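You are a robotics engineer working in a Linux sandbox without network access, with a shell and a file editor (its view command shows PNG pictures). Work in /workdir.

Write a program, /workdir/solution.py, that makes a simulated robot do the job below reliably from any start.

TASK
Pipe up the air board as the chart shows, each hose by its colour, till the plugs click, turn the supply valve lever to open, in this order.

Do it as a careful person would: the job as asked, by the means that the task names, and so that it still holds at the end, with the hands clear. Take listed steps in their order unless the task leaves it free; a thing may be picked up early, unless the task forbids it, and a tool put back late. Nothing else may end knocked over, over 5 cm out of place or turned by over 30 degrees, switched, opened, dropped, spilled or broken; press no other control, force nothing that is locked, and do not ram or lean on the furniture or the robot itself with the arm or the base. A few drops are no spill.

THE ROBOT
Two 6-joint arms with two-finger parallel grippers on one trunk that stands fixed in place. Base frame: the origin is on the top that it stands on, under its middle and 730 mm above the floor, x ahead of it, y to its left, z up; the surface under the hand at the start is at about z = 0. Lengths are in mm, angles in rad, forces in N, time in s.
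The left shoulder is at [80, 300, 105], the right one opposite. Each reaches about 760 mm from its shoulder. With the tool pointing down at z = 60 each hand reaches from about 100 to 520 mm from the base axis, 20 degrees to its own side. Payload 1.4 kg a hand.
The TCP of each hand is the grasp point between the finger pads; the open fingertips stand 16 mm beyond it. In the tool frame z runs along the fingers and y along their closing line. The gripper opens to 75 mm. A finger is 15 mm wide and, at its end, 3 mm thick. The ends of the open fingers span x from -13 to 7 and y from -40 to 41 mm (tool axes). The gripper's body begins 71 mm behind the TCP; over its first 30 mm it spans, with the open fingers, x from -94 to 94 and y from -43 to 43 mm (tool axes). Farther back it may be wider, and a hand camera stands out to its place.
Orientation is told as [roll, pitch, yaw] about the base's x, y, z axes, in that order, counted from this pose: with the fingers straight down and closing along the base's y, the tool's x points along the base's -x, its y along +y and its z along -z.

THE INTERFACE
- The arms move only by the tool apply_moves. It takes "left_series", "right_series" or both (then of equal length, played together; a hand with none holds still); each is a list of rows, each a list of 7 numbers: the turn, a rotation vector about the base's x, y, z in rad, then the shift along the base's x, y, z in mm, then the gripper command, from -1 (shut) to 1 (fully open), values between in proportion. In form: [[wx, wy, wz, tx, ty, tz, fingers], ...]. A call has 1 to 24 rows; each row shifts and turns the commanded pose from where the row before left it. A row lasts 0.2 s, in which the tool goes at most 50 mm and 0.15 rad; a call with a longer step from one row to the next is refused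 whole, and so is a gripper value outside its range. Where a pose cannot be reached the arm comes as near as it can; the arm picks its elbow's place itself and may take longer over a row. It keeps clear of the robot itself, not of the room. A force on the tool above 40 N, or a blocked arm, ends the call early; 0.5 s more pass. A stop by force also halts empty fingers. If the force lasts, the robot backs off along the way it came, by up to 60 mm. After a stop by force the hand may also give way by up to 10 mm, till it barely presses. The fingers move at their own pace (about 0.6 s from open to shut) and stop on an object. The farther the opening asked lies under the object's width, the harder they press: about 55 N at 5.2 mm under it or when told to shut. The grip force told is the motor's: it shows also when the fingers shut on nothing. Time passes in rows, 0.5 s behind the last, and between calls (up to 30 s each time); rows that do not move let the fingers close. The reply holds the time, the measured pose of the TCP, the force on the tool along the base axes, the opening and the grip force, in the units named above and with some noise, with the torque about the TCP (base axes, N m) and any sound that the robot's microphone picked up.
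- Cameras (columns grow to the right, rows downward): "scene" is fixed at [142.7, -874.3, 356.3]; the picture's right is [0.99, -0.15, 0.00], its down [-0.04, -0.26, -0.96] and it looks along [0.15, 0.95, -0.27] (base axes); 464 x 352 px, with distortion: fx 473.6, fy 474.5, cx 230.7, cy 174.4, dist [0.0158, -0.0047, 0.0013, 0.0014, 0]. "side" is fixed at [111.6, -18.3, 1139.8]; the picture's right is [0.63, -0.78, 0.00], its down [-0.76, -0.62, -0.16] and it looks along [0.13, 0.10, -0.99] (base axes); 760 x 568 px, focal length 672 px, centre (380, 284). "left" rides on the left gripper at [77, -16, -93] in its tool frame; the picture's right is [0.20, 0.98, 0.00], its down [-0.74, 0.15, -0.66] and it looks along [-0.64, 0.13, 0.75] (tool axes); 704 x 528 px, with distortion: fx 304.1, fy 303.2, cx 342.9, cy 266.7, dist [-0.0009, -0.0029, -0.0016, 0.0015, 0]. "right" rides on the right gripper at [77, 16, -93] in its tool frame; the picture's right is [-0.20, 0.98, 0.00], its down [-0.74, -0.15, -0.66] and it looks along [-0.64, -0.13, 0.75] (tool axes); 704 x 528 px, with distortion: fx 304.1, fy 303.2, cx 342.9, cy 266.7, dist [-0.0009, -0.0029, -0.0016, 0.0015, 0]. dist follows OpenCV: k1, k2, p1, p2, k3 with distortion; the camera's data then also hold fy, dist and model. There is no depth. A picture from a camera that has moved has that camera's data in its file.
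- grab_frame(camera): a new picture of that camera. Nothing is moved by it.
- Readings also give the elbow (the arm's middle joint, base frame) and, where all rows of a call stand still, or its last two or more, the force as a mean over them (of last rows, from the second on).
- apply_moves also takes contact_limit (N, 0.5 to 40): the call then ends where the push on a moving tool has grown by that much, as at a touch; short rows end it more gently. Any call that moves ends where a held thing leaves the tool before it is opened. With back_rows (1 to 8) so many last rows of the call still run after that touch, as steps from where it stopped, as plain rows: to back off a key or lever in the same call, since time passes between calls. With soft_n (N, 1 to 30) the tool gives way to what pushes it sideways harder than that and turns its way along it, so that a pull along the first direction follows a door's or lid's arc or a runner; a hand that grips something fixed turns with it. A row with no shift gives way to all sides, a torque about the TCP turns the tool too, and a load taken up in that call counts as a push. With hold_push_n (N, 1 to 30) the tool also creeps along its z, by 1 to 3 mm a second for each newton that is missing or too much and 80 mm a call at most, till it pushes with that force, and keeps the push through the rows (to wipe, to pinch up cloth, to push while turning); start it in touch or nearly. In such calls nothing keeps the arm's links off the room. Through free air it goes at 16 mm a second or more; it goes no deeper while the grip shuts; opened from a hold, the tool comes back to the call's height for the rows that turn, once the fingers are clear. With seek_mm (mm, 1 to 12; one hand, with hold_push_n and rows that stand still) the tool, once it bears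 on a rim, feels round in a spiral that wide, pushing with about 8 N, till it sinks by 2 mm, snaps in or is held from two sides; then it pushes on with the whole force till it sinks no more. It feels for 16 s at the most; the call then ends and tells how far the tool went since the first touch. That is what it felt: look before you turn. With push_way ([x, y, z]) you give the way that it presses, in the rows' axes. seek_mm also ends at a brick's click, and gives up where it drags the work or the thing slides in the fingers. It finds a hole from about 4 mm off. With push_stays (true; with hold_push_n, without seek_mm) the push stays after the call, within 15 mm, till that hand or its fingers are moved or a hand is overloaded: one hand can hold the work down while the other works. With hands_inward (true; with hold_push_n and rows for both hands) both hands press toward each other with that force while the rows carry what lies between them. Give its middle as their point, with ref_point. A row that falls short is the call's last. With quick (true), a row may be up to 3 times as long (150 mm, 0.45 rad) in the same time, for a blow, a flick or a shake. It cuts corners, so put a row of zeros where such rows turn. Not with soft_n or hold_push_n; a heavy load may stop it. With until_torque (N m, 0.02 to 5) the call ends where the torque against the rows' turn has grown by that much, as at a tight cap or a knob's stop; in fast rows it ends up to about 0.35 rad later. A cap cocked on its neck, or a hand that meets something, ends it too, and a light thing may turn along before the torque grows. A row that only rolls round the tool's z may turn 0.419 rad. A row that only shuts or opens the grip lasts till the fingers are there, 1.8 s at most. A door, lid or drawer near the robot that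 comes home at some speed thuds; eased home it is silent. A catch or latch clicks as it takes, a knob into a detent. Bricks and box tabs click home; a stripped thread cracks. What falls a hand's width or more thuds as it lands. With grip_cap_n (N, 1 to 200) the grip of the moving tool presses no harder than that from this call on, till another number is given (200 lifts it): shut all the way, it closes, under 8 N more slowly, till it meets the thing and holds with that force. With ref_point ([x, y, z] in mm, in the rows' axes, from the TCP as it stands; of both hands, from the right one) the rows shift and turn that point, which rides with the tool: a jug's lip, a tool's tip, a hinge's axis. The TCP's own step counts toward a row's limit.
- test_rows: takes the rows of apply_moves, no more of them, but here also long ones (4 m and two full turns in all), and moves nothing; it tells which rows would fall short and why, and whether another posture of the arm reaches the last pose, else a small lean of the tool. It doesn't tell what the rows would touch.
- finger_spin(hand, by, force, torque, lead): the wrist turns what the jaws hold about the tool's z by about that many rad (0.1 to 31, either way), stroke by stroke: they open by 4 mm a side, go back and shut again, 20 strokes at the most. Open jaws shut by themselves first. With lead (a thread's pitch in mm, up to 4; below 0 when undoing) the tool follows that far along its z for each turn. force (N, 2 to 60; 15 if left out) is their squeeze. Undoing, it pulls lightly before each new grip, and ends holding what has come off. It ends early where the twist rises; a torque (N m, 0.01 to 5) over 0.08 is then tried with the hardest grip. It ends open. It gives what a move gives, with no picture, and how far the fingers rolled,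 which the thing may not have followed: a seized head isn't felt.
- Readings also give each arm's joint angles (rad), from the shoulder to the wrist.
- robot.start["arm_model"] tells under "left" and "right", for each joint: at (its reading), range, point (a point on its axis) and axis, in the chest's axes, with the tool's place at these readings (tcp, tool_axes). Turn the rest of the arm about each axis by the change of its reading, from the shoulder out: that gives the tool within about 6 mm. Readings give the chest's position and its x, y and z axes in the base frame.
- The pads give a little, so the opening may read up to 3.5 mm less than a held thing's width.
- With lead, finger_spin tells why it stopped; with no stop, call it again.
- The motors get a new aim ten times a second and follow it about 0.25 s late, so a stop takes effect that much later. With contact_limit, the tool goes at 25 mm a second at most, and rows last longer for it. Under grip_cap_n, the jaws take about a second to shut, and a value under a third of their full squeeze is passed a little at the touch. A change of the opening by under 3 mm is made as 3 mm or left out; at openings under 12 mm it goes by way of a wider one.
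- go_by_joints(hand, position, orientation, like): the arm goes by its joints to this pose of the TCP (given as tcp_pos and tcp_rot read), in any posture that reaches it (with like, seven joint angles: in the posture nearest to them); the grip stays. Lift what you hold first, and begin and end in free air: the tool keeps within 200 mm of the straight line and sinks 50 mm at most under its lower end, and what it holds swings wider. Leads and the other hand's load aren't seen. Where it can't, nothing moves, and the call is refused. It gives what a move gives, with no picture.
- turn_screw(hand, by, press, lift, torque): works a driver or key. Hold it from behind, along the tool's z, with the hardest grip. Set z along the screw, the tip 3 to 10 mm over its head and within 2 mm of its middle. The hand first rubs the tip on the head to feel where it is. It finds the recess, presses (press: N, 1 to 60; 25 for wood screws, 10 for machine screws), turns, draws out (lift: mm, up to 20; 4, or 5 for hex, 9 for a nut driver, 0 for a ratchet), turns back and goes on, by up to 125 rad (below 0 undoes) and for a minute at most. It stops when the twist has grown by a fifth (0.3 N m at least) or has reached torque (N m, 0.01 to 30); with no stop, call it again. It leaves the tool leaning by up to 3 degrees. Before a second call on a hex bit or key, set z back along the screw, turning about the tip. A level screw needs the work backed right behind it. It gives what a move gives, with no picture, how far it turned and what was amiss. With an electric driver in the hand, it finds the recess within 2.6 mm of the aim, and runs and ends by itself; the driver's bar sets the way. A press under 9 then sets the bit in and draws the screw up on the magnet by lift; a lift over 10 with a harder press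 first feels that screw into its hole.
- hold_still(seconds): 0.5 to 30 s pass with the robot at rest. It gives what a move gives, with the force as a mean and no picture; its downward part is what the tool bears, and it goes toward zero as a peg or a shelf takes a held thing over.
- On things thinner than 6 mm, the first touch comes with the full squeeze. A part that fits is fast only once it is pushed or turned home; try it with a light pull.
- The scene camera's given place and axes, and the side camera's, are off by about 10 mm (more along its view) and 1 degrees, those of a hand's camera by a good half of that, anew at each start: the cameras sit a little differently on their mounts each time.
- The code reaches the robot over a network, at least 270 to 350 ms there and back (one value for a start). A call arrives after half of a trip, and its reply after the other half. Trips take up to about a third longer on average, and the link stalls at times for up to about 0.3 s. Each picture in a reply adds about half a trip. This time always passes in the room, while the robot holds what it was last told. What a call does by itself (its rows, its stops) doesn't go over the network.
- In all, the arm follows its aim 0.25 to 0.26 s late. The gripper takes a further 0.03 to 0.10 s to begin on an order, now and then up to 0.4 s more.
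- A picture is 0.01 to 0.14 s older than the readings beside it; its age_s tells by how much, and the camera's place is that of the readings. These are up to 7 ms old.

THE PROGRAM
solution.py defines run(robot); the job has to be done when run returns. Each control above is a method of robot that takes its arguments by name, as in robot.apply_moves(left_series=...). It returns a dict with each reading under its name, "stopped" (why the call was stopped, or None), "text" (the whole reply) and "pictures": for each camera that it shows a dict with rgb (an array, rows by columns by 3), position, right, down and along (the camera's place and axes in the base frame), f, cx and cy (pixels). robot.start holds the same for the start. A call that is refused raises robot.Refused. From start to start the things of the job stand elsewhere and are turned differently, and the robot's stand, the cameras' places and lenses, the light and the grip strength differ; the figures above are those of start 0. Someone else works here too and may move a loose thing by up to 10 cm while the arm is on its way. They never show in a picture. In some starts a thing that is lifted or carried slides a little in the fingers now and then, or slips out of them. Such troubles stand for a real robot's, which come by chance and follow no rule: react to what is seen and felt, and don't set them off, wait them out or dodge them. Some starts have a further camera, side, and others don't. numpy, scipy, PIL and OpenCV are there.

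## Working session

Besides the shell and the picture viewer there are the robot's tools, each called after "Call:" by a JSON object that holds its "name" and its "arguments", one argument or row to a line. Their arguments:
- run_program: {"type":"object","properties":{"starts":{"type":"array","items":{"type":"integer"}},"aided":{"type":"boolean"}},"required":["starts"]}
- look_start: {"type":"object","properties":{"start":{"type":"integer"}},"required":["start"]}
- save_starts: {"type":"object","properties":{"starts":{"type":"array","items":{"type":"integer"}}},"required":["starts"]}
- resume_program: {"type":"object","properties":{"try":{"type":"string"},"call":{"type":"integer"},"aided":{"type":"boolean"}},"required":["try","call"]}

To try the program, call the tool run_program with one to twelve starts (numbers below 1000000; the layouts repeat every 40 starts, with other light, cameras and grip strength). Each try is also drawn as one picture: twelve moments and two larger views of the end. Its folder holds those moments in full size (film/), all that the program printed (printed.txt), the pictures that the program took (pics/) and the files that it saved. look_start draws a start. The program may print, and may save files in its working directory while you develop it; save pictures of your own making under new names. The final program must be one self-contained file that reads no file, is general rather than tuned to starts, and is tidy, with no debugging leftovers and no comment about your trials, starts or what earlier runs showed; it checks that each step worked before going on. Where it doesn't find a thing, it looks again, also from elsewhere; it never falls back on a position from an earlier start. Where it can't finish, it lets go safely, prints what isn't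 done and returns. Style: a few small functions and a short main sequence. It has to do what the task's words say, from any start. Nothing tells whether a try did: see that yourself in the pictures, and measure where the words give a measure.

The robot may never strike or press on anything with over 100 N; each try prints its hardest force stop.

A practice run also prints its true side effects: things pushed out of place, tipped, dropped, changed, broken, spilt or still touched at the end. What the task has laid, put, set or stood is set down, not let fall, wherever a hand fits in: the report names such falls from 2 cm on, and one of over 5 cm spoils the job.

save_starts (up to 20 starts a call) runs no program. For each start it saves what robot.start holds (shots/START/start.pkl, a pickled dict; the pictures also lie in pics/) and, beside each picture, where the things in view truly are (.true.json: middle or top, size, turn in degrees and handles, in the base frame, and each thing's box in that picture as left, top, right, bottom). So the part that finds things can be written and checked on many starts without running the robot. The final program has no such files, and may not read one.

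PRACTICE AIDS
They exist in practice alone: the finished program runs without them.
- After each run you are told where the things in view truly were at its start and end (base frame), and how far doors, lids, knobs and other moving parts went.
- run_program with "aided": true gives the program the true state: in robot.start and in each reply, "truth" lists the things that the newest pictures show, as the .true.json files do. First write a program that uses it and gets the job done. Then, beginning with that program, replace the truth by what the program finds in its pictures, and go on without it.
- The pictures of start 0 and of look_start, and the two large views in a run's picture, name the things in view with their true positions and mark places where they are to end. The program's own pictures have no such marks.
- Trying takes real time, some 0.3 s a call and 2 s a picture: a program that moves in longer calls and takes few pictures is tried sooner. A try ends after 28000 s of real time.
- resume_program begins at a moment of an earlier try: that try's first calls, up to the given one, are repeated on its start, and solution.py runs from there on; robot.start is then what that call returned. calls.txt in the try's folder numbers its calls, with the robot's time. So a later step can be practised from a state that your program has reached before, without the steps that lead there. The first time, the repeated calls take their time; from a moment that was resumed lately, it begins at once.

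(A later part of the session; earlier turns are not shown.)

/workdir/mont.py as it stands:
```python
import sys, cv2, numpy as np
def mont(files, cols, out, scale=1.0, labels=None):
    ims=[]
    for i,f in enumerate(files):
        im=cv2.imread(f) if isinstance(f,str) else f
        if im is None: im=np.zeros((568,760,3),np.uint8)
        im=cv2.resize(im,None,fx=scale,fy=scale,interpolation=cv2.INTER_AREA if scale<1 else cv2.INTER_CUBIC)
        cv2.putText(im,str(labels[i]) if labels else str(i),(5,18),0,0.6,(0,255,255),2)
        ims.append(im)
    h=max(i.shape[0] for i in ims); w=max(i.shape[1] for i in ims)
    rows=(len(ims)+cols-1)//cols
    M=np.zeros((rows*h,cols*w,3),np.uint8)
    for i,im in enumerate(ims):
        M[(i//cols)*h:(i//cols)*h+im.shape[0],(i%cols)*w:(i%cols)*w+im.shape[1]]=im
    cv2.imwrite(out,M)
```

```bash
cd /workdir; for s in 0 1 2 6 7 8; do echo "== $s"; grep NOTE runs/023_start$s/trace.txt | grep -v "NOTE board" | grep -v "NOTE check" | sed 's/NOTE //; s/ real [0-9]*//; s/STEP //; s/  */ /g' | paste -sd';'; done
```

```text
== 0
b P [-172 -210 6] -27 r p-0.30 at-6 -> [ -80 -120] ok t=108 v23;b S [-110 13 7] 31 l p-0.30 at-6 -> [-62 25] ok t=164 v37;g rest [ -58 -155 6] 6 r p-0.30 at-6 -> [ -86 -470] ok t=229 v46;r UP [-131 -327 6] -35 r p-0.30 at-6 -> [ -80 -285] ok t=303 v61;r A [-102 -155 6] 44 r p-0.30 at-6 -> [ -62 -170] ok t=358 v75;g B [-105 -355 6] 14 r p-0.30 at-6 -> [-120 -220] FAIL t=384 v82;g DOWN [ -84 -472 6] 2 r p-0.30 at-6 -> [-100 -445] ok t=458 v97;g B [ -76 -286 6] 32 r p-0.30 at-6 -> [ -62 -220] FAIL t=478 v102;g B [ -75 -284 6] 32 r p-0.30 at-6 -> [ -62 -220] FAIL t=498 v107;g B [ -74 -283 6] 35 r p-0.30 at-6 -> [ -62 -220] FAIL t=520 v112;g rest [ -75 -283 6] 32 r p-0.30 at-50 -> [-138 -330] FAIL t=546 v117;g B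 [ -73 -284 6] 32 r p-0.30 at-6 -> [ -62 -220] FAIL t=566 v122;g rest [ -73 -284 6] 34 r p-0.30 at-50 -> [-138 -330] FAIL t=592 v127;g rest [ -69 -288 6] 30 r p-0.30 at-15 -> [-138 -330] FAIL t=625 v136
== 1
g DOWN [-104 -110 6] -25 r p-0.30 at-6 -> [ -80 -425] ok t=96 v19;g B [ -68 -294 6] 24 r p-0.30 at-6 -> [ -62 -220] ok t=147 v32;w OUT [-135 -49 6] 1 l p-0.30 at-6 -> [-80 150] ok t=216 v45;w N [-68 306 6] 29 l p-0.30 at-6 -> [-62 250] ok t=276 v62;b S [ -57 -147 6] 5 l p-0.30 at-6 -> [-80 25] ok t=349 v76;b P [ -84 -118 7] -40 l p-0.30 at-6 -> [ -62 -120] ok t=402 v90;r UP [-158 -460 6] 3 r p-0.30 at-6 -> [ -80 -305] ok t=468 v102;r A [ -88 -164 6] 36 r p-0.30 at-6 -> [ -62 -170] ok t=518 v115;y rest [-134 294 6] 9 l p-0.30 at-6 -> [-164 110] ok t=576 v123;y T [-174 7 7] -6 l p-0.30 at-6 -> [-80 -25] ok t=644 v137;y IN [-77 118 6] 33 l p-0.30 at-6 -> [-62 120] ok t=694 v151;LEVER left 1.0;LEVER left 90.0
== 2
b S [-113 -84 6] 11 l p-0.30 at-6 -> [-80 -15] ok t=99 v21;b P [-105 -131 7] -49 l p-0.30 at-6 -> [ -62 -120] ok t=151 v34;r A [-168 -346 6] 37 r p-0.30 at-6 -> [ -80 -170] ok t=228 v51;r UP [ -80 -313 6] -37 r p-0.30 at-6 -> [ -62 -305] ok t=278 v64;w OUT [-147 49 6] -14 l p-0.30 at-6 -> [-80 170] ok t=345 v77;w N [-72 307 6] 30 l p-0.30 at-6 -> [-62 250] ok t=421 v101;g rest [-41 70 6] -19 l p-0.30 at-6 -> [-164 -150] ok t=479 v109;g B [-161 -146 7] 6 r p-0.30 at-6 -> [ -80 -240] ok t=559 v128;g DOWN [ -92 -374 7] -44 r p-0.30 at-6 -> [ -62 -425] ok t=612 v142;y rest [-118 313 6] 24 l p-0.30 at-6 -> [-164 110] ok t=669 v150;y T [-173 13 7] -7 l p-0.30 at-6 -> [-80 -25] ok t=736 v164;y IN [-83 121 6] 36 l p-0.30 at-6 -> [-62 120] ok t=790 v179;LEVER left 0.0;LEVER left 90.0
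== 6
g rest [-48 29 6] -12 l p-0.30 at-6 -> [ -60 -270] ok t=115 v16;r rest [ -57 -420 6] 34 r p-0.30 at-6 -> [ -60 -170] ok t=177 v24;g B [ -66 -267 6] -7 r p-0.30 at-6 -> [ -80 -200] FAIL t=212 v31;g DOWN [ -64 -344 6] 7 r p-0.30 at-6 -> [ -80 -425] ok t=281 v44;g B [ -86 -287 6] 36 r p-0.30 at-6 -> [ -62 -220] ok t=337 v59;b rest [ -97 -178 7] -6 l p-0.30 at-6 -> [-60 330] FAIL t=368 v66;b S [ -96 -178 6] -7 l p-0.30 at-6 -> [-80 25] ok t=438 v79;b P [-107 -24 6] 7 l p-0.30 at-6 -> [ -62 -120] FAIL t=510 v99;r rest [ -79 -160 6] 4 l p-0.30 at-6 -> [ -86 -190] ok t=606 v118;r UP [ -89 -188 6] 7 r p-0.30 at-6 -> [ -80 -265] ok t=702 v140;r A [-108 -147 7] 49 l p-0.30 at-6 -> [ -62 -170] ok t=778 v161;w OUT [-18 64 7] 53 l p-0.30 at-6 -> [-80 170] ok t=894 v190;w N [-78 308 6] 32 l p-0.30 at-6 -> [-62 250] ok t=976 v213;b P [ -28 -117 44] -4 l p-0.30 at-6 -> [ -62 -120] FAIL t=996 v218;b P [ -27 -116 44] -4 l p-0.30 at-6 -> [ -62 -120] FAIL t=1041 v231;b rest [ -25 -114 44] -4 l p-0.30 at-50 -> [ -60 -130] ok t=1077 v237;b P [ -81 -152 7] -44 l p-0.30 at-6 -> [ -62 -120] ok t=1130 v251;y T [-194 170 7] -5 l p-0.30 at-6 -> [-80 -25] ok t=1197 v263;y IN [-82 119 7] 36 l p-0.30 at-6 -> [-62 120] ok t=1256 v280;LEVER left 0.0;LEVER left 90.0
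== 7
r UP [ -78 -466 6] -20 r p-0.30 at-6 -> [ -80 -305] ok t=95 v19;r A [ -76 -168 6] 31 r p-0.30 at-6 -> [ -62 -170] ok t=159 v37;g B [-95 -30 6] -19 r p-0.30 at-6 -> [ -80 -240] ok t=234 v50;g DOWN [-100 -373 6] -44 r p-0.30 at-6 -> [ -62 -425] ok t=286 v63;b S [-143 -130 10] -51 l p-0.30 at-6 -> [-80 25] ok t=360 v77;b P [ -85 -118 6] -40 r p-0.30 at-6 -> [ -62 -120] ok t=415 v91;w rest [-85 138 6] -7 l p-0.30 at-6 -> [-60 330] ok t=474 v99;y T [-85 166 6] 65 l p-0.30 at-6 -> [-120 15] ok t=548 v112;y IN [-133 137 7] 57 l p-0.30 at-6 -> [-62 120] ok t=604 v126;w OUT [-86 211 6] -17 l p-0.30 at-6 -> [-80 170] ok t=681 v143;w N [-69 305 6] 29 l p-0.30 at-6 -> [-62 250] ok t=735 v157;LEVER left 0.0;LEVER left 90.0
== 8
r A [ -43 -291 6] -25 r p-0.30 at-6 -> [ -80 -190] ok t=90 v20;r UP [ -91 -318 6] -39 r p-0.30 at-6 -> [ -62 -305] ok t=144 v36;regrip OUT [ 12.7 169.8 45.0];w OUT [-171 -47 7] -11 l p-0.30 at-6 -> [-120 150] ok t=226 v55;regrip N [ 12.3 250.2 45.0];w N [-123 295 7] 45 l p-0.30 at-6 -> [-62 250] ok t=292 v75;g DOWN [-75 -33 6] -10 r p-0.30 at-6 -> [-100 -445] ok t=388 v97;g B [ -76 -286 11] 36 r p-0.30 at-6 -> [ -62 -220] FAIL t=438 v114;g B [ -73 -287 7] 33 r p-0.30 at-6 -> [ -62 -220] FAIL t=481 v127;g rest [ -72 -286 6] 32 r p-0.30 at-15 -> [-138 -330] FAIL t=525 v140;g B [ -73 -287 6] 33 r p-0.30 at-6 -> [ -62 -220] FAIL t=566 v153;g rest [ -75 -283 11] 35 r p0.10 at-50 -> [-138 -330] FAIL t=614 v166;g B [ -69 -287 6] 32 r p-0.30 at-6 -> [ -62 -220] FAIL t=655 v179;g rest [ -70 -287 7] 34 r p-0.10 at-50 -> [-138 -330] FAIL t=702 v192;g B [ -66 -288 6] 32 r p-0.30 at-6 -> [ -62 -220] FAIL t=743 v205
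```

```bash
cd /workdir && python tr.py 23_0 98 102; echo; python tr.py 23_8 105 114 | cut -c1-260
```

```text
 |v98 miss[0.5 -3.5 1.0]
r t 463.00 7 [-224.5 -496.3 136.4] [-5.6 -6.3 0.0] F [-1.7 1.5 -1.8] w 27.90
aim miss [-3.4 -18.7 1.6] |v99 miss[3.8 2.8 1.3]
l t 466.20 7 [-199.0 1.1 133.8] [0.8 -5.2 0.3] F [-2.7 2.9 -2.0] w 27.50
aim miss [1.0 -0.2 -1.5] |v100
l t 469.70 7 [-201.3 221.3 136.9] [-0.6 -8.0 -0.1] F [-0.8 -0.6 -1.2] w 27.50
aim miss [-1.5 0.2 1.5] |v101
jobs y[-143 158 6]-8/1.6 y[-167 52 7]-12/1.5 w[-45 37 6]8/1.5 w[-56 136 6]5/1.5 g[-76 -286 6]32/0.9
covers {('yellow', 'white'), ('blue', 'white')}
order ('green', 'yellow', 'white')
r t 473.90 7 [-52.3 -322.7 70.2] [0.0 -17.7 33.4] F [-2.5 -1.0 0.1] w 27.90
aim miss [2.2 8.4 5.1] |v102 miss[-1.2 -6.0 -2.9]
r t 476.20 2 [-53.5 -328.4 67.6] [0.1 -16.5 33.4] F [-3.4 -1.4 -0.6] w 22.10
r t 477.90 4 [-59.1 -333.1 111.5] [-0.0 -16.4 33.9] F [0.0 0.7 -1.9] w 22.10
aim miss [1.0 -0.3 -1.1]
NOTE STEP g B [-76 -286 6] 32 r p-0.30 at-6 -> [-62 -220] FAIL t=478 v102 real 623
r t 480.30 7 [-220.2 -247.4 134.8] [3.9 -6.9 -0.3] F [2.1 1.2 -0.4] w 27.90
aim miss [-0.6 10.8 -0.4]

 |v105
l t 410.90 3 [-192.7 326.1 140.4] [0.5 -7.0 -0.3] F [1.8 0.5 1.3] w 27.80
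aim miss [1.0 0.6 4.1]
r t 413.10 7 [-197.5 -159.7 132.9] [-0.0 -5.8 -0.1] F [-1.5 -1.9 -2.1] w 27.50
aim miss [3.8 2.0 -2.6] |v106
r t 415.20 3 [-118.6 -160.4 135.8] [1.0 -7.7 -0.1] F [-0.5 0.5 -1.1] w 27.50
aim miss [2.9 1.4 0.4] |v107
r t 418.00 7 [-198.6 -382.4 138.0] [0.3 -8.4 -0.2] F [2.6 -0.7 2.0] w 27.50
aim miss [3.1 -0.8 2.6] |v108
r t 420.00 3 [-122.3 -402.6 132.5] [0.2 -6.4 0.1] F [-2.8 0.2 -1.7] w 27.50
aim miss [-0.7 -0.7 -2.9] |v109
r t 422.20 4 [-199.2 -381.7 140.2] [-0.2 -7.4 0.2] F [2.5 -1.5 1.2] w 27.50
aim miss [2.5 0.4 4.8]
jobs y[-91 313 6]-21/1.5 g[-76 -286 11]36/1.5 b[-97 -82 7]-7/1.5 b[-106 -181 7]-9/1.4 y[-151 206 6]-32/0.9
covers {('white', 'yellow'), ('red', 'green')}
order ('green', 'blue', 'yellow')
r t 425.40 7 [-59.8 -329.5 61.5] [-0.1 -19.7 35.8] F [-3.4 0.0 -1.1] w 27.50
aim miss [-8.1 0.4 -7.4] |v110 near [-74.0 -287.9 6.8] yaw 31 tilt -0 q 1.03 ERR [0.4 1.2 -0.2] 0 {'tilt': 90, 'foot_top_z': [-1.0, 15.0]}
r t 427.60 4 [-75.7 -290.0 45.6] [-0.6 -17.1 31.3] F [2.0 0.2 0.4] w 27.50
aim miss [3.5 1.0 2.9] |v111
two 111 green [-75.0 -288.8 8.0] yaw 31 tilt -1 q 0.75 ERR [-0.5 0.3 0.9] 0 {'tilt': 90, 'foot_top_z': [-1.0, 15.0]} over [-74.1 -288.1 6.8] yaw 31 tilt -1 q 0.70 ERR [0.3 1.0 -0.2] 0 {'tilt': 90, 'foot_top_z': [-1.0, 15.0]}
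lanes 7.50 13.00
r t 429.60 3 [-69.9 -292.5 24.8] [-0.6 -17.6 31.6] F [-1.5 0.1 5.8] w 20.50
aim miss [8.0 1.2 7.0] |v112 over [-74.2 -287.9 6.7] yaw 31 tilt -2 q 0.51 ERR [-0.8 0.1 -1.4] 1 {'tilt': 96, 'foot_top_z': [-1.0, 17.0]}
r t 431.30 2 [-68.7 -293.1 21.3] [-1.0 -17.5 31.4] F [0.8 -0.4 6.7] w 20.50
aim miss [9.4 0.5 3.6] |v113 over [-75.0 -288.3 6.8] yaw 33 tilt -5 q 0.57 ERR [-1.6 -2.2 -1.5] -0 {'tilt': 96, 'foot_top_z': [-2.0, 19.0]}
r t 433.00 2 [-69.0 -292.9 20.7] [-0.7 -14.5 33.6] F [-0.4 -0.1 6.6] w 20.50
aim miss [10.0 1.4 2.6] |v114 over [-75.0 -288.9 7.4] yaw 32 tilt -4 q 0.61 ERR [-2.6 -1.8 -0.9] -1 {'tilt': 96, 'foot_top_z': [-2.0, 18.0]}
r t 435.30 5 [-64.3 -293.8 12.9] [-1.5 -15.4 32.3] F [2.7 0.5 14.1] w 20.50
aim miss [14.7 0.8 11.3]
down [14.7 0.8 11.3]
r t 436.50 2 [-64.2 -293.7 12.8] [-1.5 -15.5 32.3] F [1.8 0.3 14.9] w 20.80
r t 438.30 5 [-110.5 -302.8 60.9] [2.2 -7.8 31.4] F [0.0 0.9 -2.2] w 20.50
aim miss [-39.1 -5.5 -24.1]
NOTE STEP g B [-76 -286 11] 36 r p-0.30 at-6 -> [-62 -220] FAIL t=438 v114 real 571
r t 439.70 3 [-110.3 -302.7 94.4] [2.2 -7.7 31.5] F [-0.2 0.7 -1.1] w 27.50
aim miss [0.2 0.1 -0.6]
r t 441.70 6 [-202.7 -163.2 141.3] [0.6 -7.0 -0.4] F [-1.2 -1.0 -1.4] w 27.50
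aim miss [-0.9 -1.1 5.9]
```

```bash
cd /workdir && cat sv.py; python sv.py 23_0 2 0.6 0 101 102 106 107
```

```text
import sys,glob,dev,cv2,numpy as np
from mont import mont
# usage: sv.py run cols scale crop ids...   crop: f full, t top, c centre, r raw centre, R raw full
run=glob.glob('runs/%s_start%s'%(sys.argv[1].split('_')[0].zfill(3),(sys.argv[1]+'_*').split('_')[1]))[0]; cols=int(sys.argv[2]); sc=float(sys.argv[3]); crop=sys.argv[4]; ims=[]
for i in sys.argv[5:]:
    v=dev.load(run,int(i)); im=dev.draw(v,v.plugs,plugged=v.plugged) if crop not in 'rR' else cv2.resize(v.rgb[:,:,::-1],None,fx=2,fy=2,interpolation=cv2.INTER_CUBIC)
    if crop in 'cr':
        u,w=(v.project(v.tip)*2).astype(int); im=im[max(w-190,0):w+170,u-130:u+130]
    elif crop=='t': im=im[:760]
    ims.append(im)
mont(ims,cols,'v/a.png',sc,sys.argv[5:])
```

View /workdir/v/a.png

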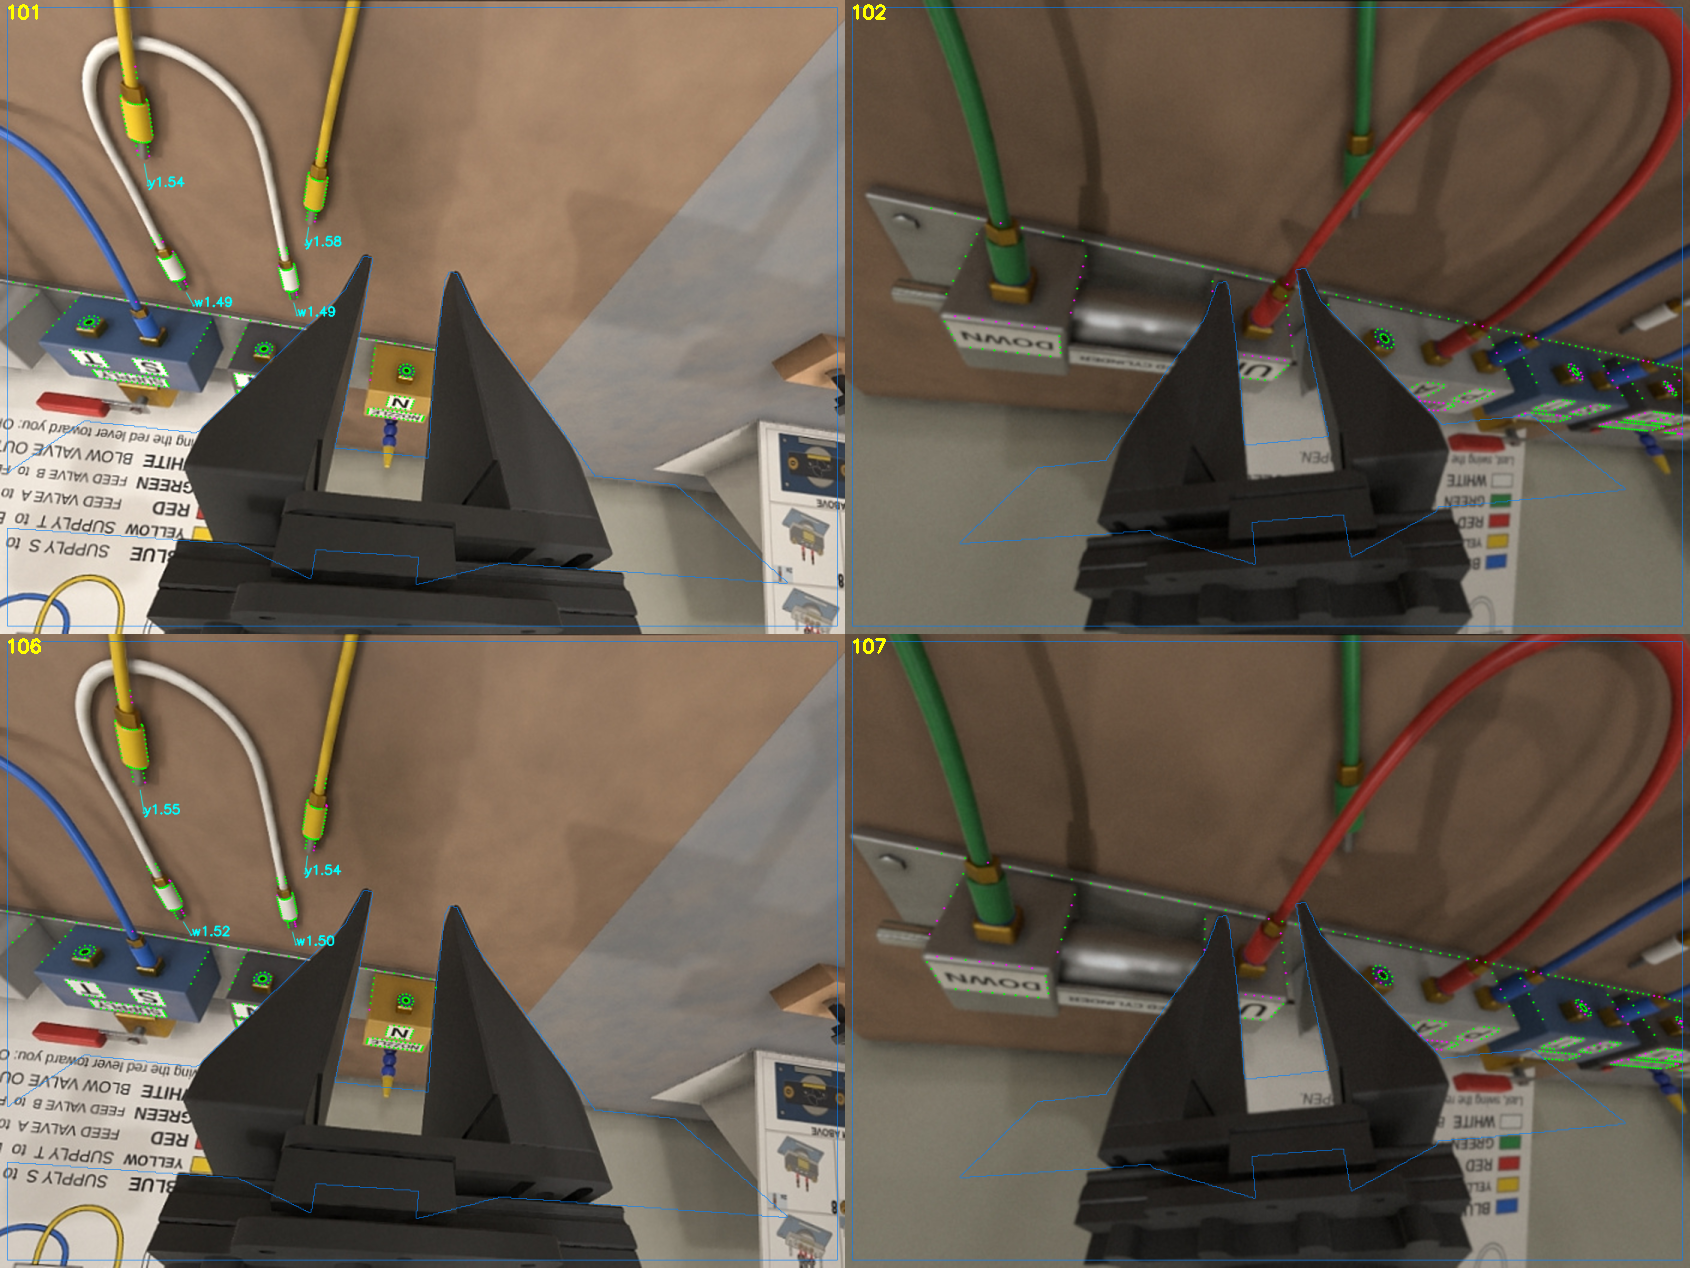

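```bash
cd /workdir && python tr.py 23_0 116 117 | cut -c1-200 | tail -14; echo; python tr.py 23_8 163 166 | cut -c1-200 | tail -14; echo;  python tr.py 23_0 79 82 | cut -c1-250 | tail -22; python sv.py 23_0 2 0.6 t 80 81 82 117
```

```text
order ('green', 'yellow', 'white')
r t 537.90 7 [-113.5 -297.2 66.0] [1.2 -15.8 32.2] F [-2.9 -1.8 -1.7] w 27.90
aim miss [3.9 12.8 0.3] |v117 miss[-3.4 -5.5 -1.0]
r t 540.50 5 [-111.4 -308.6 22.8] [-0.7 -17.4 33.1] F [0.4 0.3 1.4] w 27.90
aim miss [6.1 1.4 5.2]
r t 542.40 5 [-108.1 -306.7 9.6] [-0.7 -19.0 32.6] F [2.3 -0.5 9.6] w 27.90
aim miss [9.3 3.3 9.0]
down [9.3 3.3 9.0]
r t 543.80 2 [-108.9 -305.4 9.2] [-0.2 -19.1 32.6] F [-1.0 -0.4 8.7] w 21.80
r t 545.80 5 [-126.9 -315.2 73.9] [-0.0 -16.7 33.0] F [-0.5 0.6 -1.7] w 21.80
aim miss [-11.2 -5.6 -11.1]
NOTE STEP g rest [-75 -283 6] 32 r p-0.30 at-50 -> [-138 -330] FAIL t=546 v117 real 680
r t 547.90 6 [-220.5 -253.9 136.8] [3.0 -6.9 -0.2] F [-0.3 -2.4 -2.3] w 27.90
aim miss [-1.4 4.3 0.8]

order ('green', 'blue', 'yellow')
r t 606.50 7 [-117.9 -314.4 63.8] [-0.0 2.9 35.4] F [-2.8 -1.3 0.4] w 27.50
aim miss [-2.2 -2.3 -3.6] |v166
r t 608.80 5 [-113.7 -311.3 21.7] [-0.2 2.9 35.1] F [0.5 -1.4 1.2] w 27.50
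aim miss [2.0 0.9 2.3]
r t 610.60 5 [-112.0 -311.5 7.2] [-0.2 2.5 35.2] F [0.7 1.2 7.2] w 27.50
aim miss [3.7 0.6 4.8]
down [3.7 0.6 4.8]
r t 611.80 2 [-112.8 -310.9 6.5] [-0.1 2.4 35.3] F [1.5 0.8 7.0] w 21.50
r t 613.60 5 [-114.1 -306.5 77.8] [0.5 3.5 35.3] F [-1.2 -1.5 -2.3] w 21.50
aim miss [-7.7 -0.4 -7.2]
NOTE STEP g rest [-75 -283 11] 35 r p0.10 at-50 -> [-138 -330] FAIL t=614 v166 real 718
r t 615.80 7 [-199.5 -162.3 139.8] [-1.2 -6.1 -0.1] F [0.4 -0.7 -1.4] w 27.50
aim miss [1.2 1.0 4.0]

 |v79
jobs y[-143 158 7]-8/1.6 y[-167 52 7]-12/1.6 w[-45 37 6]8/1.5 w[-56 135 6]7/1.5 g[-105 -355 6]14/1.4 g[-85 -470 6]1/1.3
covers {('yellow', 'white'), ('blue', 'white')}
order ('green', 'yellow', 'white')
r t 374.50 6 [-96.3 -398.8 66.9] [0.6 -17.1 14.5] F [-1.4 -1.3 0.2] w 27.90
aim miss [2.4 6.1 1.8] |v80 UNPL near [-102.9 -349.7 6.5] yaw 13 tilt 2 q 1.45 ERR [2.0 5.2 -0.3] -0 {'tilt': 90, 'foot_top_z': [0.0, 13.0]}
r t 377.60 4 [-105.5 -347.5 47.0] [1.0 -20.2 12.7] F [2.4 -0.3 1.4] w 27.90
aim miss [3.0 3.5 4.9] |v81 miss[-0.3 -3.6 -0.8]
two 81 green [-102.2 -349.3 5.6] yaw 13 tilt 3 q 0.58 ERR [2.7 5.6 -1.3] -0 {'tilt': 90, 'foot_top_z': [0.0, 13.0]} over [-103.2 -349.9 7.0] yaw 12 tilt 2 q 0.58 ERR [1.7 4.9 0.1] -1 {'tilt': 90, 'foot_top_z': [0.0, 13.0]}
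lanes 13.00 7.50
r t 379.90 3 [-109.3 -348.4 17.5] [-0.2 -19.2 12.4] F [0.2 -0.7 0.7] w 20.70
aim miss [0.1 0.1 -0.0] |v82 over [-104.9 -350.6 6.8] yaw 13 tilt 1 q 0.24 ERR [0.0 4.3 -0.1] -0 {'tilt': 90, 'foot_top_z': [0.0, 13.0]}
r t 382.10 2 [-110.1 -349.3 17.6] [-0.1 -19.2 12.5] F [0.9 -0.7 1.3] w 20.70
r t 384.00 5 [-120.5 -351.8 84.9] [0.0 -19.1 12.5] F [0.4 -1.0 -1.9] w 20.70
aim miss [-2.6 -0.8 -0.1]
NOTE STEP g B [-105 -355 6] 14 r p-0.30 at-6 -> [-120 -220] FAIL t=384 v82 real 513
r t 385.90 5 [-221.4 -252.5 129.0] [1.9 -6.0 -0.2] F [-0.2 -1.5 -0.7] w 27.90
aim miss [-0.9 6.8 -5.6]
```

View /workdir/v/a.png

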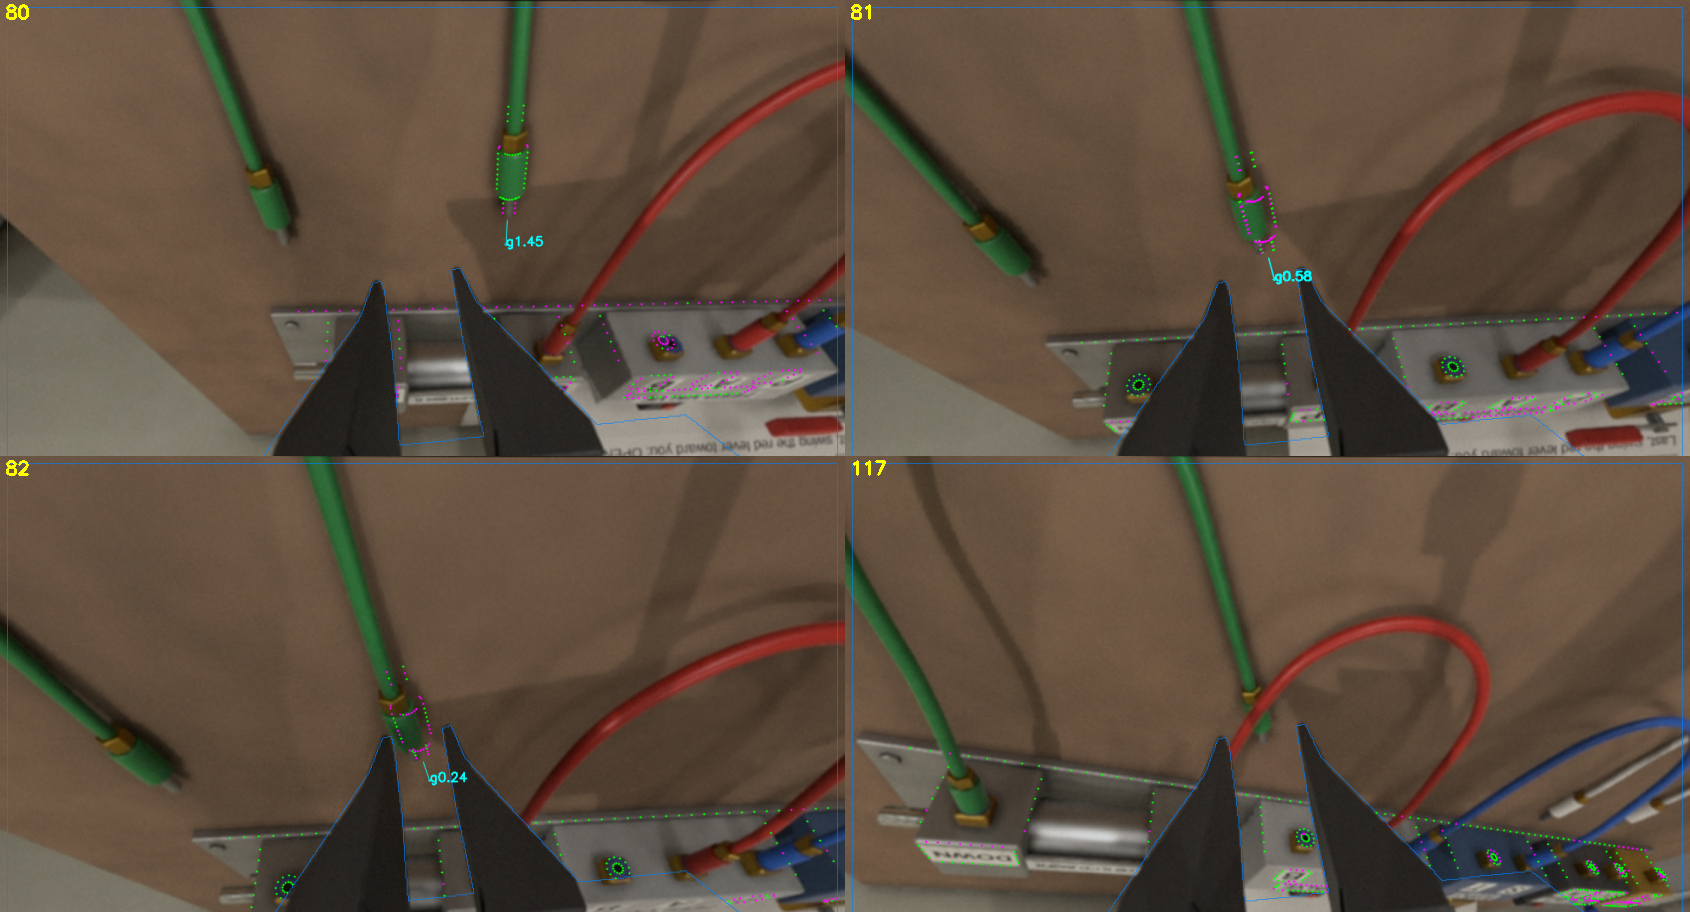

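```bash
cd /workdir && python tr.py 23_6 29 31 | cut -c1-230 | tail -12; echo;  python tr.py 23_6 64 66 | cut -c1-230 | tail -12; echo; python tr.py 23_6 86 99 | cut -c1-200 | tail -52
```

```text
aim miss [0.4 0.9 2.1] |v31 over [-66.9 -267.2 6.7] yaw -5 tilt -1 q 0.94 ERR [1.1 -0.6 -0.4] -0 {'tilt': 89, 'foot_top_z': [0.0, 14.0]}
r t 202.70 5 [-73.7 -266.7 1.1] [0.1 -16.2 -5.1] F [-0.1 0.8 2.9] w 27.60
aim miss [-0.7 -0.1 0.6]
down [-0.7 -0.1 0.6]
r t 208.70 2 [-73.4 -266.2 1.2] [0.2 -16.4 -5.1] F [-0.8 0.3 2.2] w 17.40
held [-7.8 -0.0 -3.4] [-95.5 -0.0 29.8] width 17.40
r t 210.00 2 [-73.6 -266.2 1.1] [0.2 -16.4 -5.1] F [0.5 0.0 2.9] w 22.40
r t 212.10 6 [-83.6 -264.1 79.0] [-0.4 -15.8 -4.7] F [2.4 1.2 -1.0] w 22.40
aim miss [-2.0 1.5 -6.0]
NOTE STEP g B [-66 -267 6] -7 r p-0.30 at-6 -> [-80 -200] FAIL t=212 v31 real 293
r t 214.20 6 [-212.4 -360.2 134.9] [0.5 -7.6 0.2] F [1.4 2.0 1.8]
aim miss [-2.5 -0.1 1.2]

lanes 7.50 13.00
l t 362.00 3 [-101.9 -180.4 19.2] [-0.3 -18.8 -5.0] F [0.1 0.0 2.1] w 20.50
aim miss [0.8 -0.1 1.7] |v66 over [-96.6 -178.1 6.9] yaw -5 tilt 1 q 0.84 ERR [0.4 -0.4 -0.0] 0 {'tilt': 90, 'foot_top_z': [0.0, 13.0]}
l t 364.60 5 [-102.3 -180.9 7.7] [0.0 -19.2 -4.9] F [0.2 0.8 5.5] w 20.50
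aim miss [0.3 -0.6 7.2]
down [0.3 -0.6 7.2]
l t 365.80 2 [-102.3 -180.8 7.6] [0.0 -19.2 -4.9] F [0.0 0.1 5.6] w 20.50
l t 367.70 5 [-111.6 -178.8 74.5] [0.9 -18.7 -5.3] F [-0.6 2.6 -3.4] w 20.50
aim miss [-1.3 1.3 -10.5]
NOTE STEP b rest [-97 -178 7] -6 l p-0.30 at-6 -> [-60 330] FAIL t=368 v66 real 489
l t 369.80 5 [-191.5 -104.6 142.9] [-0.7 -7.6 0.9] F [0.5 0.0 -0.6] w 27.60
aim miss [1.3 -3.2 6.9]

 |v86 over [-108.0 -23.3 6.7] yaw 6 tilt -0 q 0.86 ERR [1.0 0.1 -0.3] 0 {'tilt': 88, 'foot_top_z': [-2.0, 16.0]}
l t 460.70 5 [-113.8 -20.1 1.8] [0.1 -17.0 6.4] F [-1.0 0.1 4.8] w 20.30
aim miss [0.5 1.1 1.3]
down [0.5 1.1 1.3]
l t 462.20 2 [-113.0 -21.0 1.9] [-0.2 -17.3 6.6] F [-0.3 -0.2 1.6] w 11.70
held [-6.0 -0.0 -3.2] [-95.4 -0.0 29.9] width 11.70
l t 464.10 5 [-112.5 -21.9 30.1] [-0.4 -17.7 6.6] F [-0.2 0.2 -2.6] w 11.40
aim miss [0.5 -0.8 -1.7]
l t 466.00 5 [-111.9 -23.0 86.2] [-0.5 -17.7 6.9] F [0.9 -1.2 -1.8] w 11.40
aim miss [0.7 -1.1 1.1]
l t 468.20 7 [-66.0 -117.1 84.6] [0.7 -17.5 -0.1] F [-0.5 1.5 -1.3] w 11.40
aim miss [1.2 2.9 -0.5]
l t 469.50 2 [-67.2 -119.6 76.2] [0.3 -17.5 -0.1] F [0.6 0.5 0.8] w 11.40
aim miss [-0.0 0.4 1.1] |v87 yaw -1 tilt -1 q 0.65 ERR [2.4 -0.0 -1.0] -1 {'tilt': 87, 'foot_top_z': [72.0, 91.0]} h [-10.1 0.0 -1.9] stem [-31.1 -118.4 80.7]
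l t 471.80 4 [-50.2 -119.8 39.5] [0.1 -17.8 -0.4] F [0.2 -0.6 1.2] w 11.40
aim miss [-1.7 0.2 -0.5] |v88 yaw -1 tilt -0 q 0.79 ERR [2.3 0.3 -0.6] 0 {'tilt': 88, 'foot_top_z': [36.0, 55.0]} h [-10.2 0.0 -1.9] stem [-14.2 -122.0 44.3]
l t 473.80 2 [-43.5 -117.5 36.3] [0.6 -17.8 -0.5] F [-1.4 0.6 -1.1] w 11.40
aim miss [-1.2 2.5 -3.7] |v89 yaw -0 tilt -0 q 0.78 ERR [2.6 0.2 -1.0] 1 {'tilt': 88, 'foot_top_z': [33.0, 51.0]} h [-10.2 0.0 -1.9] stem [-6.9 -117.9 40.8]
l t 475.80 2 [-37.9 -120.8 40.5] [-0.3 -18.4 0.1] F [1.4 -1.0 -1.0] w 11.40
aim miss [1.5 -0.8 0.5] |v90 yaw -0 tilt 0 q 0.69 ERR [2.4 0.3 -1.5] -0 {'tilt': 88, 'foot_top_z': [37.0, 56.0]} h [-10.2 -0.0 -1.9] stem [-1.1 -120.7 45.6]
l t 478.10 4 [-31.2 -119.6 39.9] [0.2 -17.7 -0.5] F [-3.3 0.9 -1.9] w 11.40
aim miss [-1.5 1.0 -0.6]
l t 481.20 11 [-25.7 -120.2 39.5] [-0.1 -18.8 -0.5] F [-1.5 0.6 -2.2] w 11.40 |v91 yaw -0 tilt 9 q 0.67 ERR [6.6 0.2 -0.6] 1 {'tilt': 88, 'foot_top_z': [37.0, 55.0]} h [-13.8 0.0 -0.7] stem [14.7 -120
l t 483.50 4 [-25.9 -121.8 39.4] [-0.4 -20.4 0.4] F [7.3 -1.8 -1.7] w 11.40
aim miss [13.4 -2.0 -0.2] |v92 yaw 0 tilt 12 q 0.79 ERR [6.8 0.0 0.1] -1 {'tilt': 90, 'foot_top_z': [37.0, 53.0]} h [-14.2 0.0 -0.7] stem [14.8 -119.9 50.0]
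l t 485.70 3 [-28.3 -119.9 40.9] [0.1 -12.8 0.3] F [2.2 0.8 -5.5] w 11.40
aim miss [15.6 0.1 -1.3] |v93 yaw -0 tilt 8 q 0.68 ERR [6.5 0.1 -1.1] 1 {'tilt': 85, 'foot_top_z': [36.0, 57.0]} h [-14.2 0.0 -0.7] stem [14.8 -120.0 49.2]
l t 487.90 3 [-27.4 -120.5 41.9] [-0.2 -8.9 0.3] F [4.2 0.2 -6.5] w 11.40
aim miss [16.7 -0.5 -1.1] |v94 yaw -1 tilt -2 q 0.75 ERR [3.2 -0.1 -2.6] 0 {'tilt': 85, 'foot_top_z': [36.0, 57.0]} h [-11.1 0.0 -1.0] stem [11.7 -120.5 43.6]
l t 489.90 2 [-29.0 -120.6 41.8] [-1.0 -12.3 0.7] F [12.7 -0.1 -6.7] w 11.40
aim miss [11.7 -0.6 -0.1] |v95 yaw -1 tilt -1 q 0.71 ERR [2.8 -0.0 -1.4] -0 {'tilt': 87, 'foot_top_z': [37.0, 56.0]} h [-10.7 0.0 -1.0] stem [9.3 -120.4 44.4]
l t 492.20 4 [-28.8 -119.2 41.2] [-1.0 -11.1 0.0] F [4.4 0.3 -6.1] w 11.40
aim miss [-8.3 1.0 -0.1]
l t 495.30 11 [-28.8 -119.4 41.7] [-0.7 -10.5 -0.0] F [6.7 -0.8 -3.7] w 11.40 |v96 yaw -0 tilt -2 q 0.80 ERR [3.1 0.3 -1.8] 2 {'tilt': 85, 'foot_top_z': [37.0, 57.0]} h [-10.8 0.0 -1.0] stem [8.6 -119
l t 499.40 13 [-28.4 -119.9 46.1] [-0.8 -10.6 -0.0] F [10.2 -1.9 -1.1] w 11.40 |v97 yaw -0 tilt -1 q 0.51 ERR [5.8 -0.1 -0.1] 4 {'tilt': 78, 'foot_top_z': [36.0, 62.0]} h [-12.8 -0.0 -0.6] stem [11.3 
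pressed 25 11.29 False
l t 503.90 15 [-28.6 -120.1 46.3] [-0.9 -10.6 -0.1] F [8.9 -1.0 -1.0] w 11.40 |v98 yaw -0 tilt -1 q 0.64 ERR [5.6 -0.1 0.3] 4 {'tilt': 77, 'foot_top_z': [36.0, 63.0]} h [-12.5 -0.0 -0.6] stem [11.1 -1
pressed 30 11.09 False
l t 506.10 2 [-66.1 -112.5 44.7] [0.8 -2.5 -1.0] F [4.0 -1.7 0.1] w 22.40 |v99
l t 508.10 2 [-68.1 -112.5 44.8] [0.8 -2.0 -1.2] F [3.4 -1.3 0.3] w 22.40
l t 509.70 4 [-83.3 -115.3 90.3] [0.8 -0.8 -1.8] F [-2.8 2.7 -2.8] w 22.40
aim miss [-7.7 0.1 0.5]
NOTE STEP b P [-107 -24 6] 7 l p-0.30 at-6 -> [-62 -120] FAIL t=510 v99 real 679
l t 511.40 4 [-35.4 -124.6 90.9] [-0.9 -17.7 -0.2] F [3.4 -1.9 1.3]
aim miss [-1.9 -4.6 2.1]
```

```bash
cd /workdir && python sv.py 23_6 6 0.9 c 31 66 86 87 88 90 91 92 94 96 98 99
```

```text
(no output)
```

View /workdir/v/a.png

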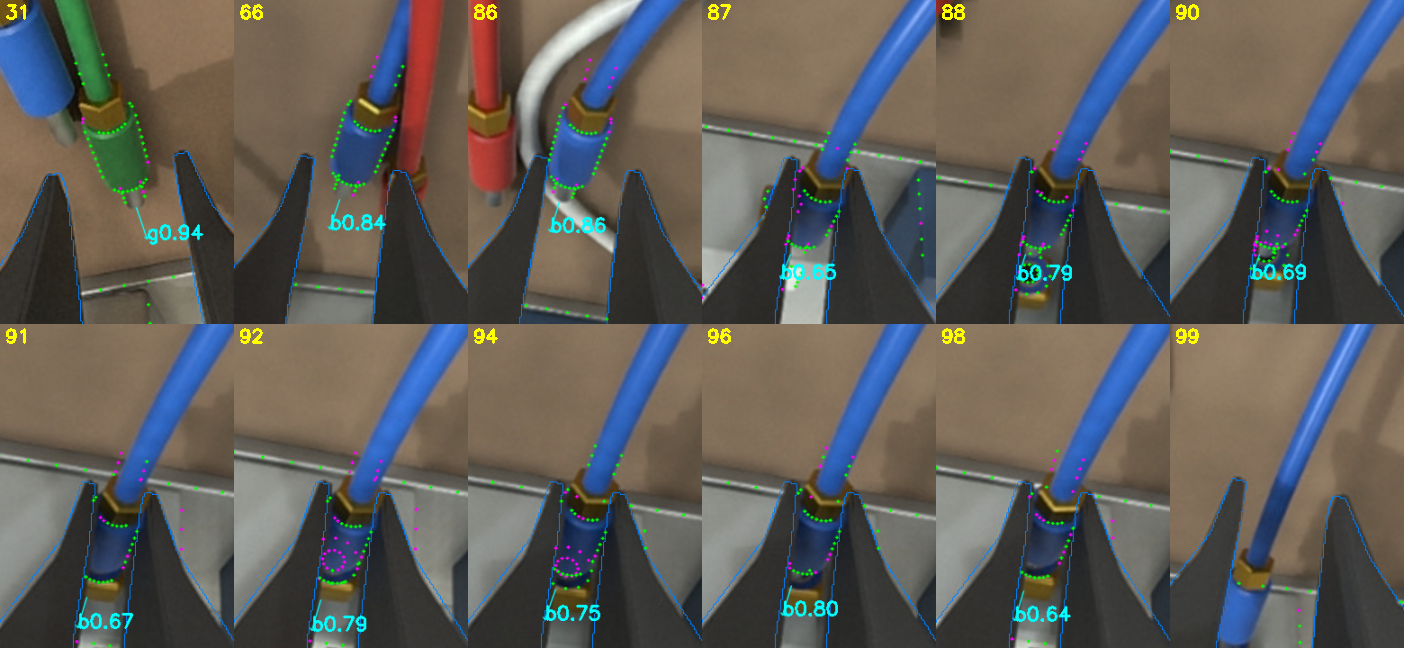

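```bash
cd /workdir && cat > t_stat.py <<'E'
import re,glob,sys,numpy as np,collections
np.set_printoptions(precision=1,suppress=True,linewidth=200)
for run in sorted(glob.glob('runs/%s_start*'%sys.argv[1])):
    D=collections.defaultdict(list)
    for l in open(run+'/trace.txt'):
        m=re.match(r"\s+held (\d+) (\w+) \[(.*?)\] yaw (\S+) tilt (\S+) q (\S+) ERR \[(.*?)\] (\S+) \{'tilt': (\d+)",l)
        if m: D[m[2]].append([*map(float,m[7].split()),float(m[5])-(int(m[9])-90),float(m[6]),int(m[1])])
    print(run[-7:],end=' ')
    for c,v in sorted(D.items()):
        v=np.array(v); print(c[0],len(v),'x%.1f/%.1f z%.1f/%.1f t%.0f/%.0f q%.2f |'%(np.median(v[:,0]),np.abs(v[:,0]).max(),np.median(v[:,2]),np.abs(v[:,2]).max(),np.median(v[:,3]),np.abs(v[:,3]).max(),np.median(v[:,4])),end=' ')
    print()
E
python t_stat.py 023; for s in 0 1 2 6 7 8; do grep -c UNPLACED runs/023_start$s/trace.txt; grep "pressed" runs/023_start$s/trace.txt | awk '{printf "%s/%s/%s ", $2,$3,substr($4,1,1)}'; echo; done
```

```text
_start0 b 16 x-0.8/1.9 z1.0/1.7 t1/4 q0.77 | g 8 x-0.2/1.0 z0.9/1.3 t0/1 q0.78 | r 14 x1.0/2.1 z-0.2/0.8 t1/3 q0.88 | 
_start1 b 14 x0.5/1.4 z0.2/0.9 t2/2 q0.71 | g 11 x0.5/2.0 z-0.1/0.6 t1/2 q0.75 | r 10 x1.0/2.3 z-0.2/1.1 t2/3 q0.80 | w 15 x0.9/1.5 z-0.1/0.8 t3/3 q0.72 | y 11 x2.2/3.6 z-0.6/1.6 t2/3 q0.82 | 
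_start2 b 13 x0.7/1.7 z0.2/0.9 t2/4 q0.78 | g 17 x1.9/2.4 z-0.4/1.3 t2/3 q0.83 | r 16 x0.8/1.5 z-0.2/0.7 t1/2 q0.83 | w 23 x1.1/1.7 z0.0/0.8 t1/3 q0.79 | y 12 x3.4/5.3 z-1.3/2.9 t2/3 q0.79 | 
_start6 b 25 x2.4/6.8 z-0.1/2.6 t2/13 q0.78 | g 13 x0.5/1.5 z0.2/1.0 t0/3 q0.76 | r 13 x1.0/2.1 z-0.3/1.0 t1/3 q0.85 | w 20 x0.2/1.7 z0.5/1.2 t2/5 q0.75 | y 15 x2.3/4.1 z-0.6/2.0 t-1/3 q0.81 | 
_start7 b 13 x-0.1/1.4 z0.2/1.2 t1/3 q0.79 | g 12 x1.0/1.4 z-0.5/1.2 t2/3 q0.85 | r 17 x0.4/1.1 z0.1/0.8 t0/3 q0.83 | w 17 x0.9/2.1 z-0.1/0.5 t2/3 q0.79 | y 12 x2.0/3.2 z-0.2/1.2 t0/2 q0.78 | 
_start8 g 6 x0.3/0.7 z0.0/0.6 t2/2 q0.79 | r 13 x0.1/0.8 z0.5/1.1 t0/2 q0.83 | w 15 x2.5/4.1 z-0.7/1.9 t3/4 q0.83 | 
5
25/14.37/T 25/15.49/T 25/16.59/T 25/14.55/T 25/14.25/T 
4
25/15.46/T 25/15.00/T 25/15.40/T 25/11.44/F 30/15.97/T 25/11.97/F 30/15.07/T 25/15.88/T 25/13.36/T 25/16.83/T 25/18.07/T 25/17.25/T 
20
25/16.14/T 25/16.24/T 25/15.41/T 25/15.33/T 25/15.49/T 25/16.20/T 25/12.29/F 30/16.56/T 25/14.86/T 25/19.11/T 25/16.65/T 
12
25/15.58/T 25/14.48/T 25/15.87/T 25/11.29/F 30/11.09/F 25/15.34/T 25/16.61/T 25/9.77/F 30/14.62/T 25/15.51/T 25/14.03/F 30/16.94/T 25/18.59/T 25/14.31/F 30/16.22/T 
16
25/10.83/F 30/14.26/T 25/15.46/T 25/11.61/F 30/15.49/T 25/15.39/T 25/15.90/T 25/14.89/T 25/15.37/T 25/17.68/T 25/11.22/F 30/15.58/T 25/16.54/T 
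2
25/13.74/T 25/14.79/T 25/14.61/F 30/14.89/F 34/16.30/T 25/11.74/F 30/12.26/F 34/16.60/T 25/14.72/T 
```

```bash
cd /workdir && python top.py 23_6 3 0.6 0 11
```

```text
(no output)
```

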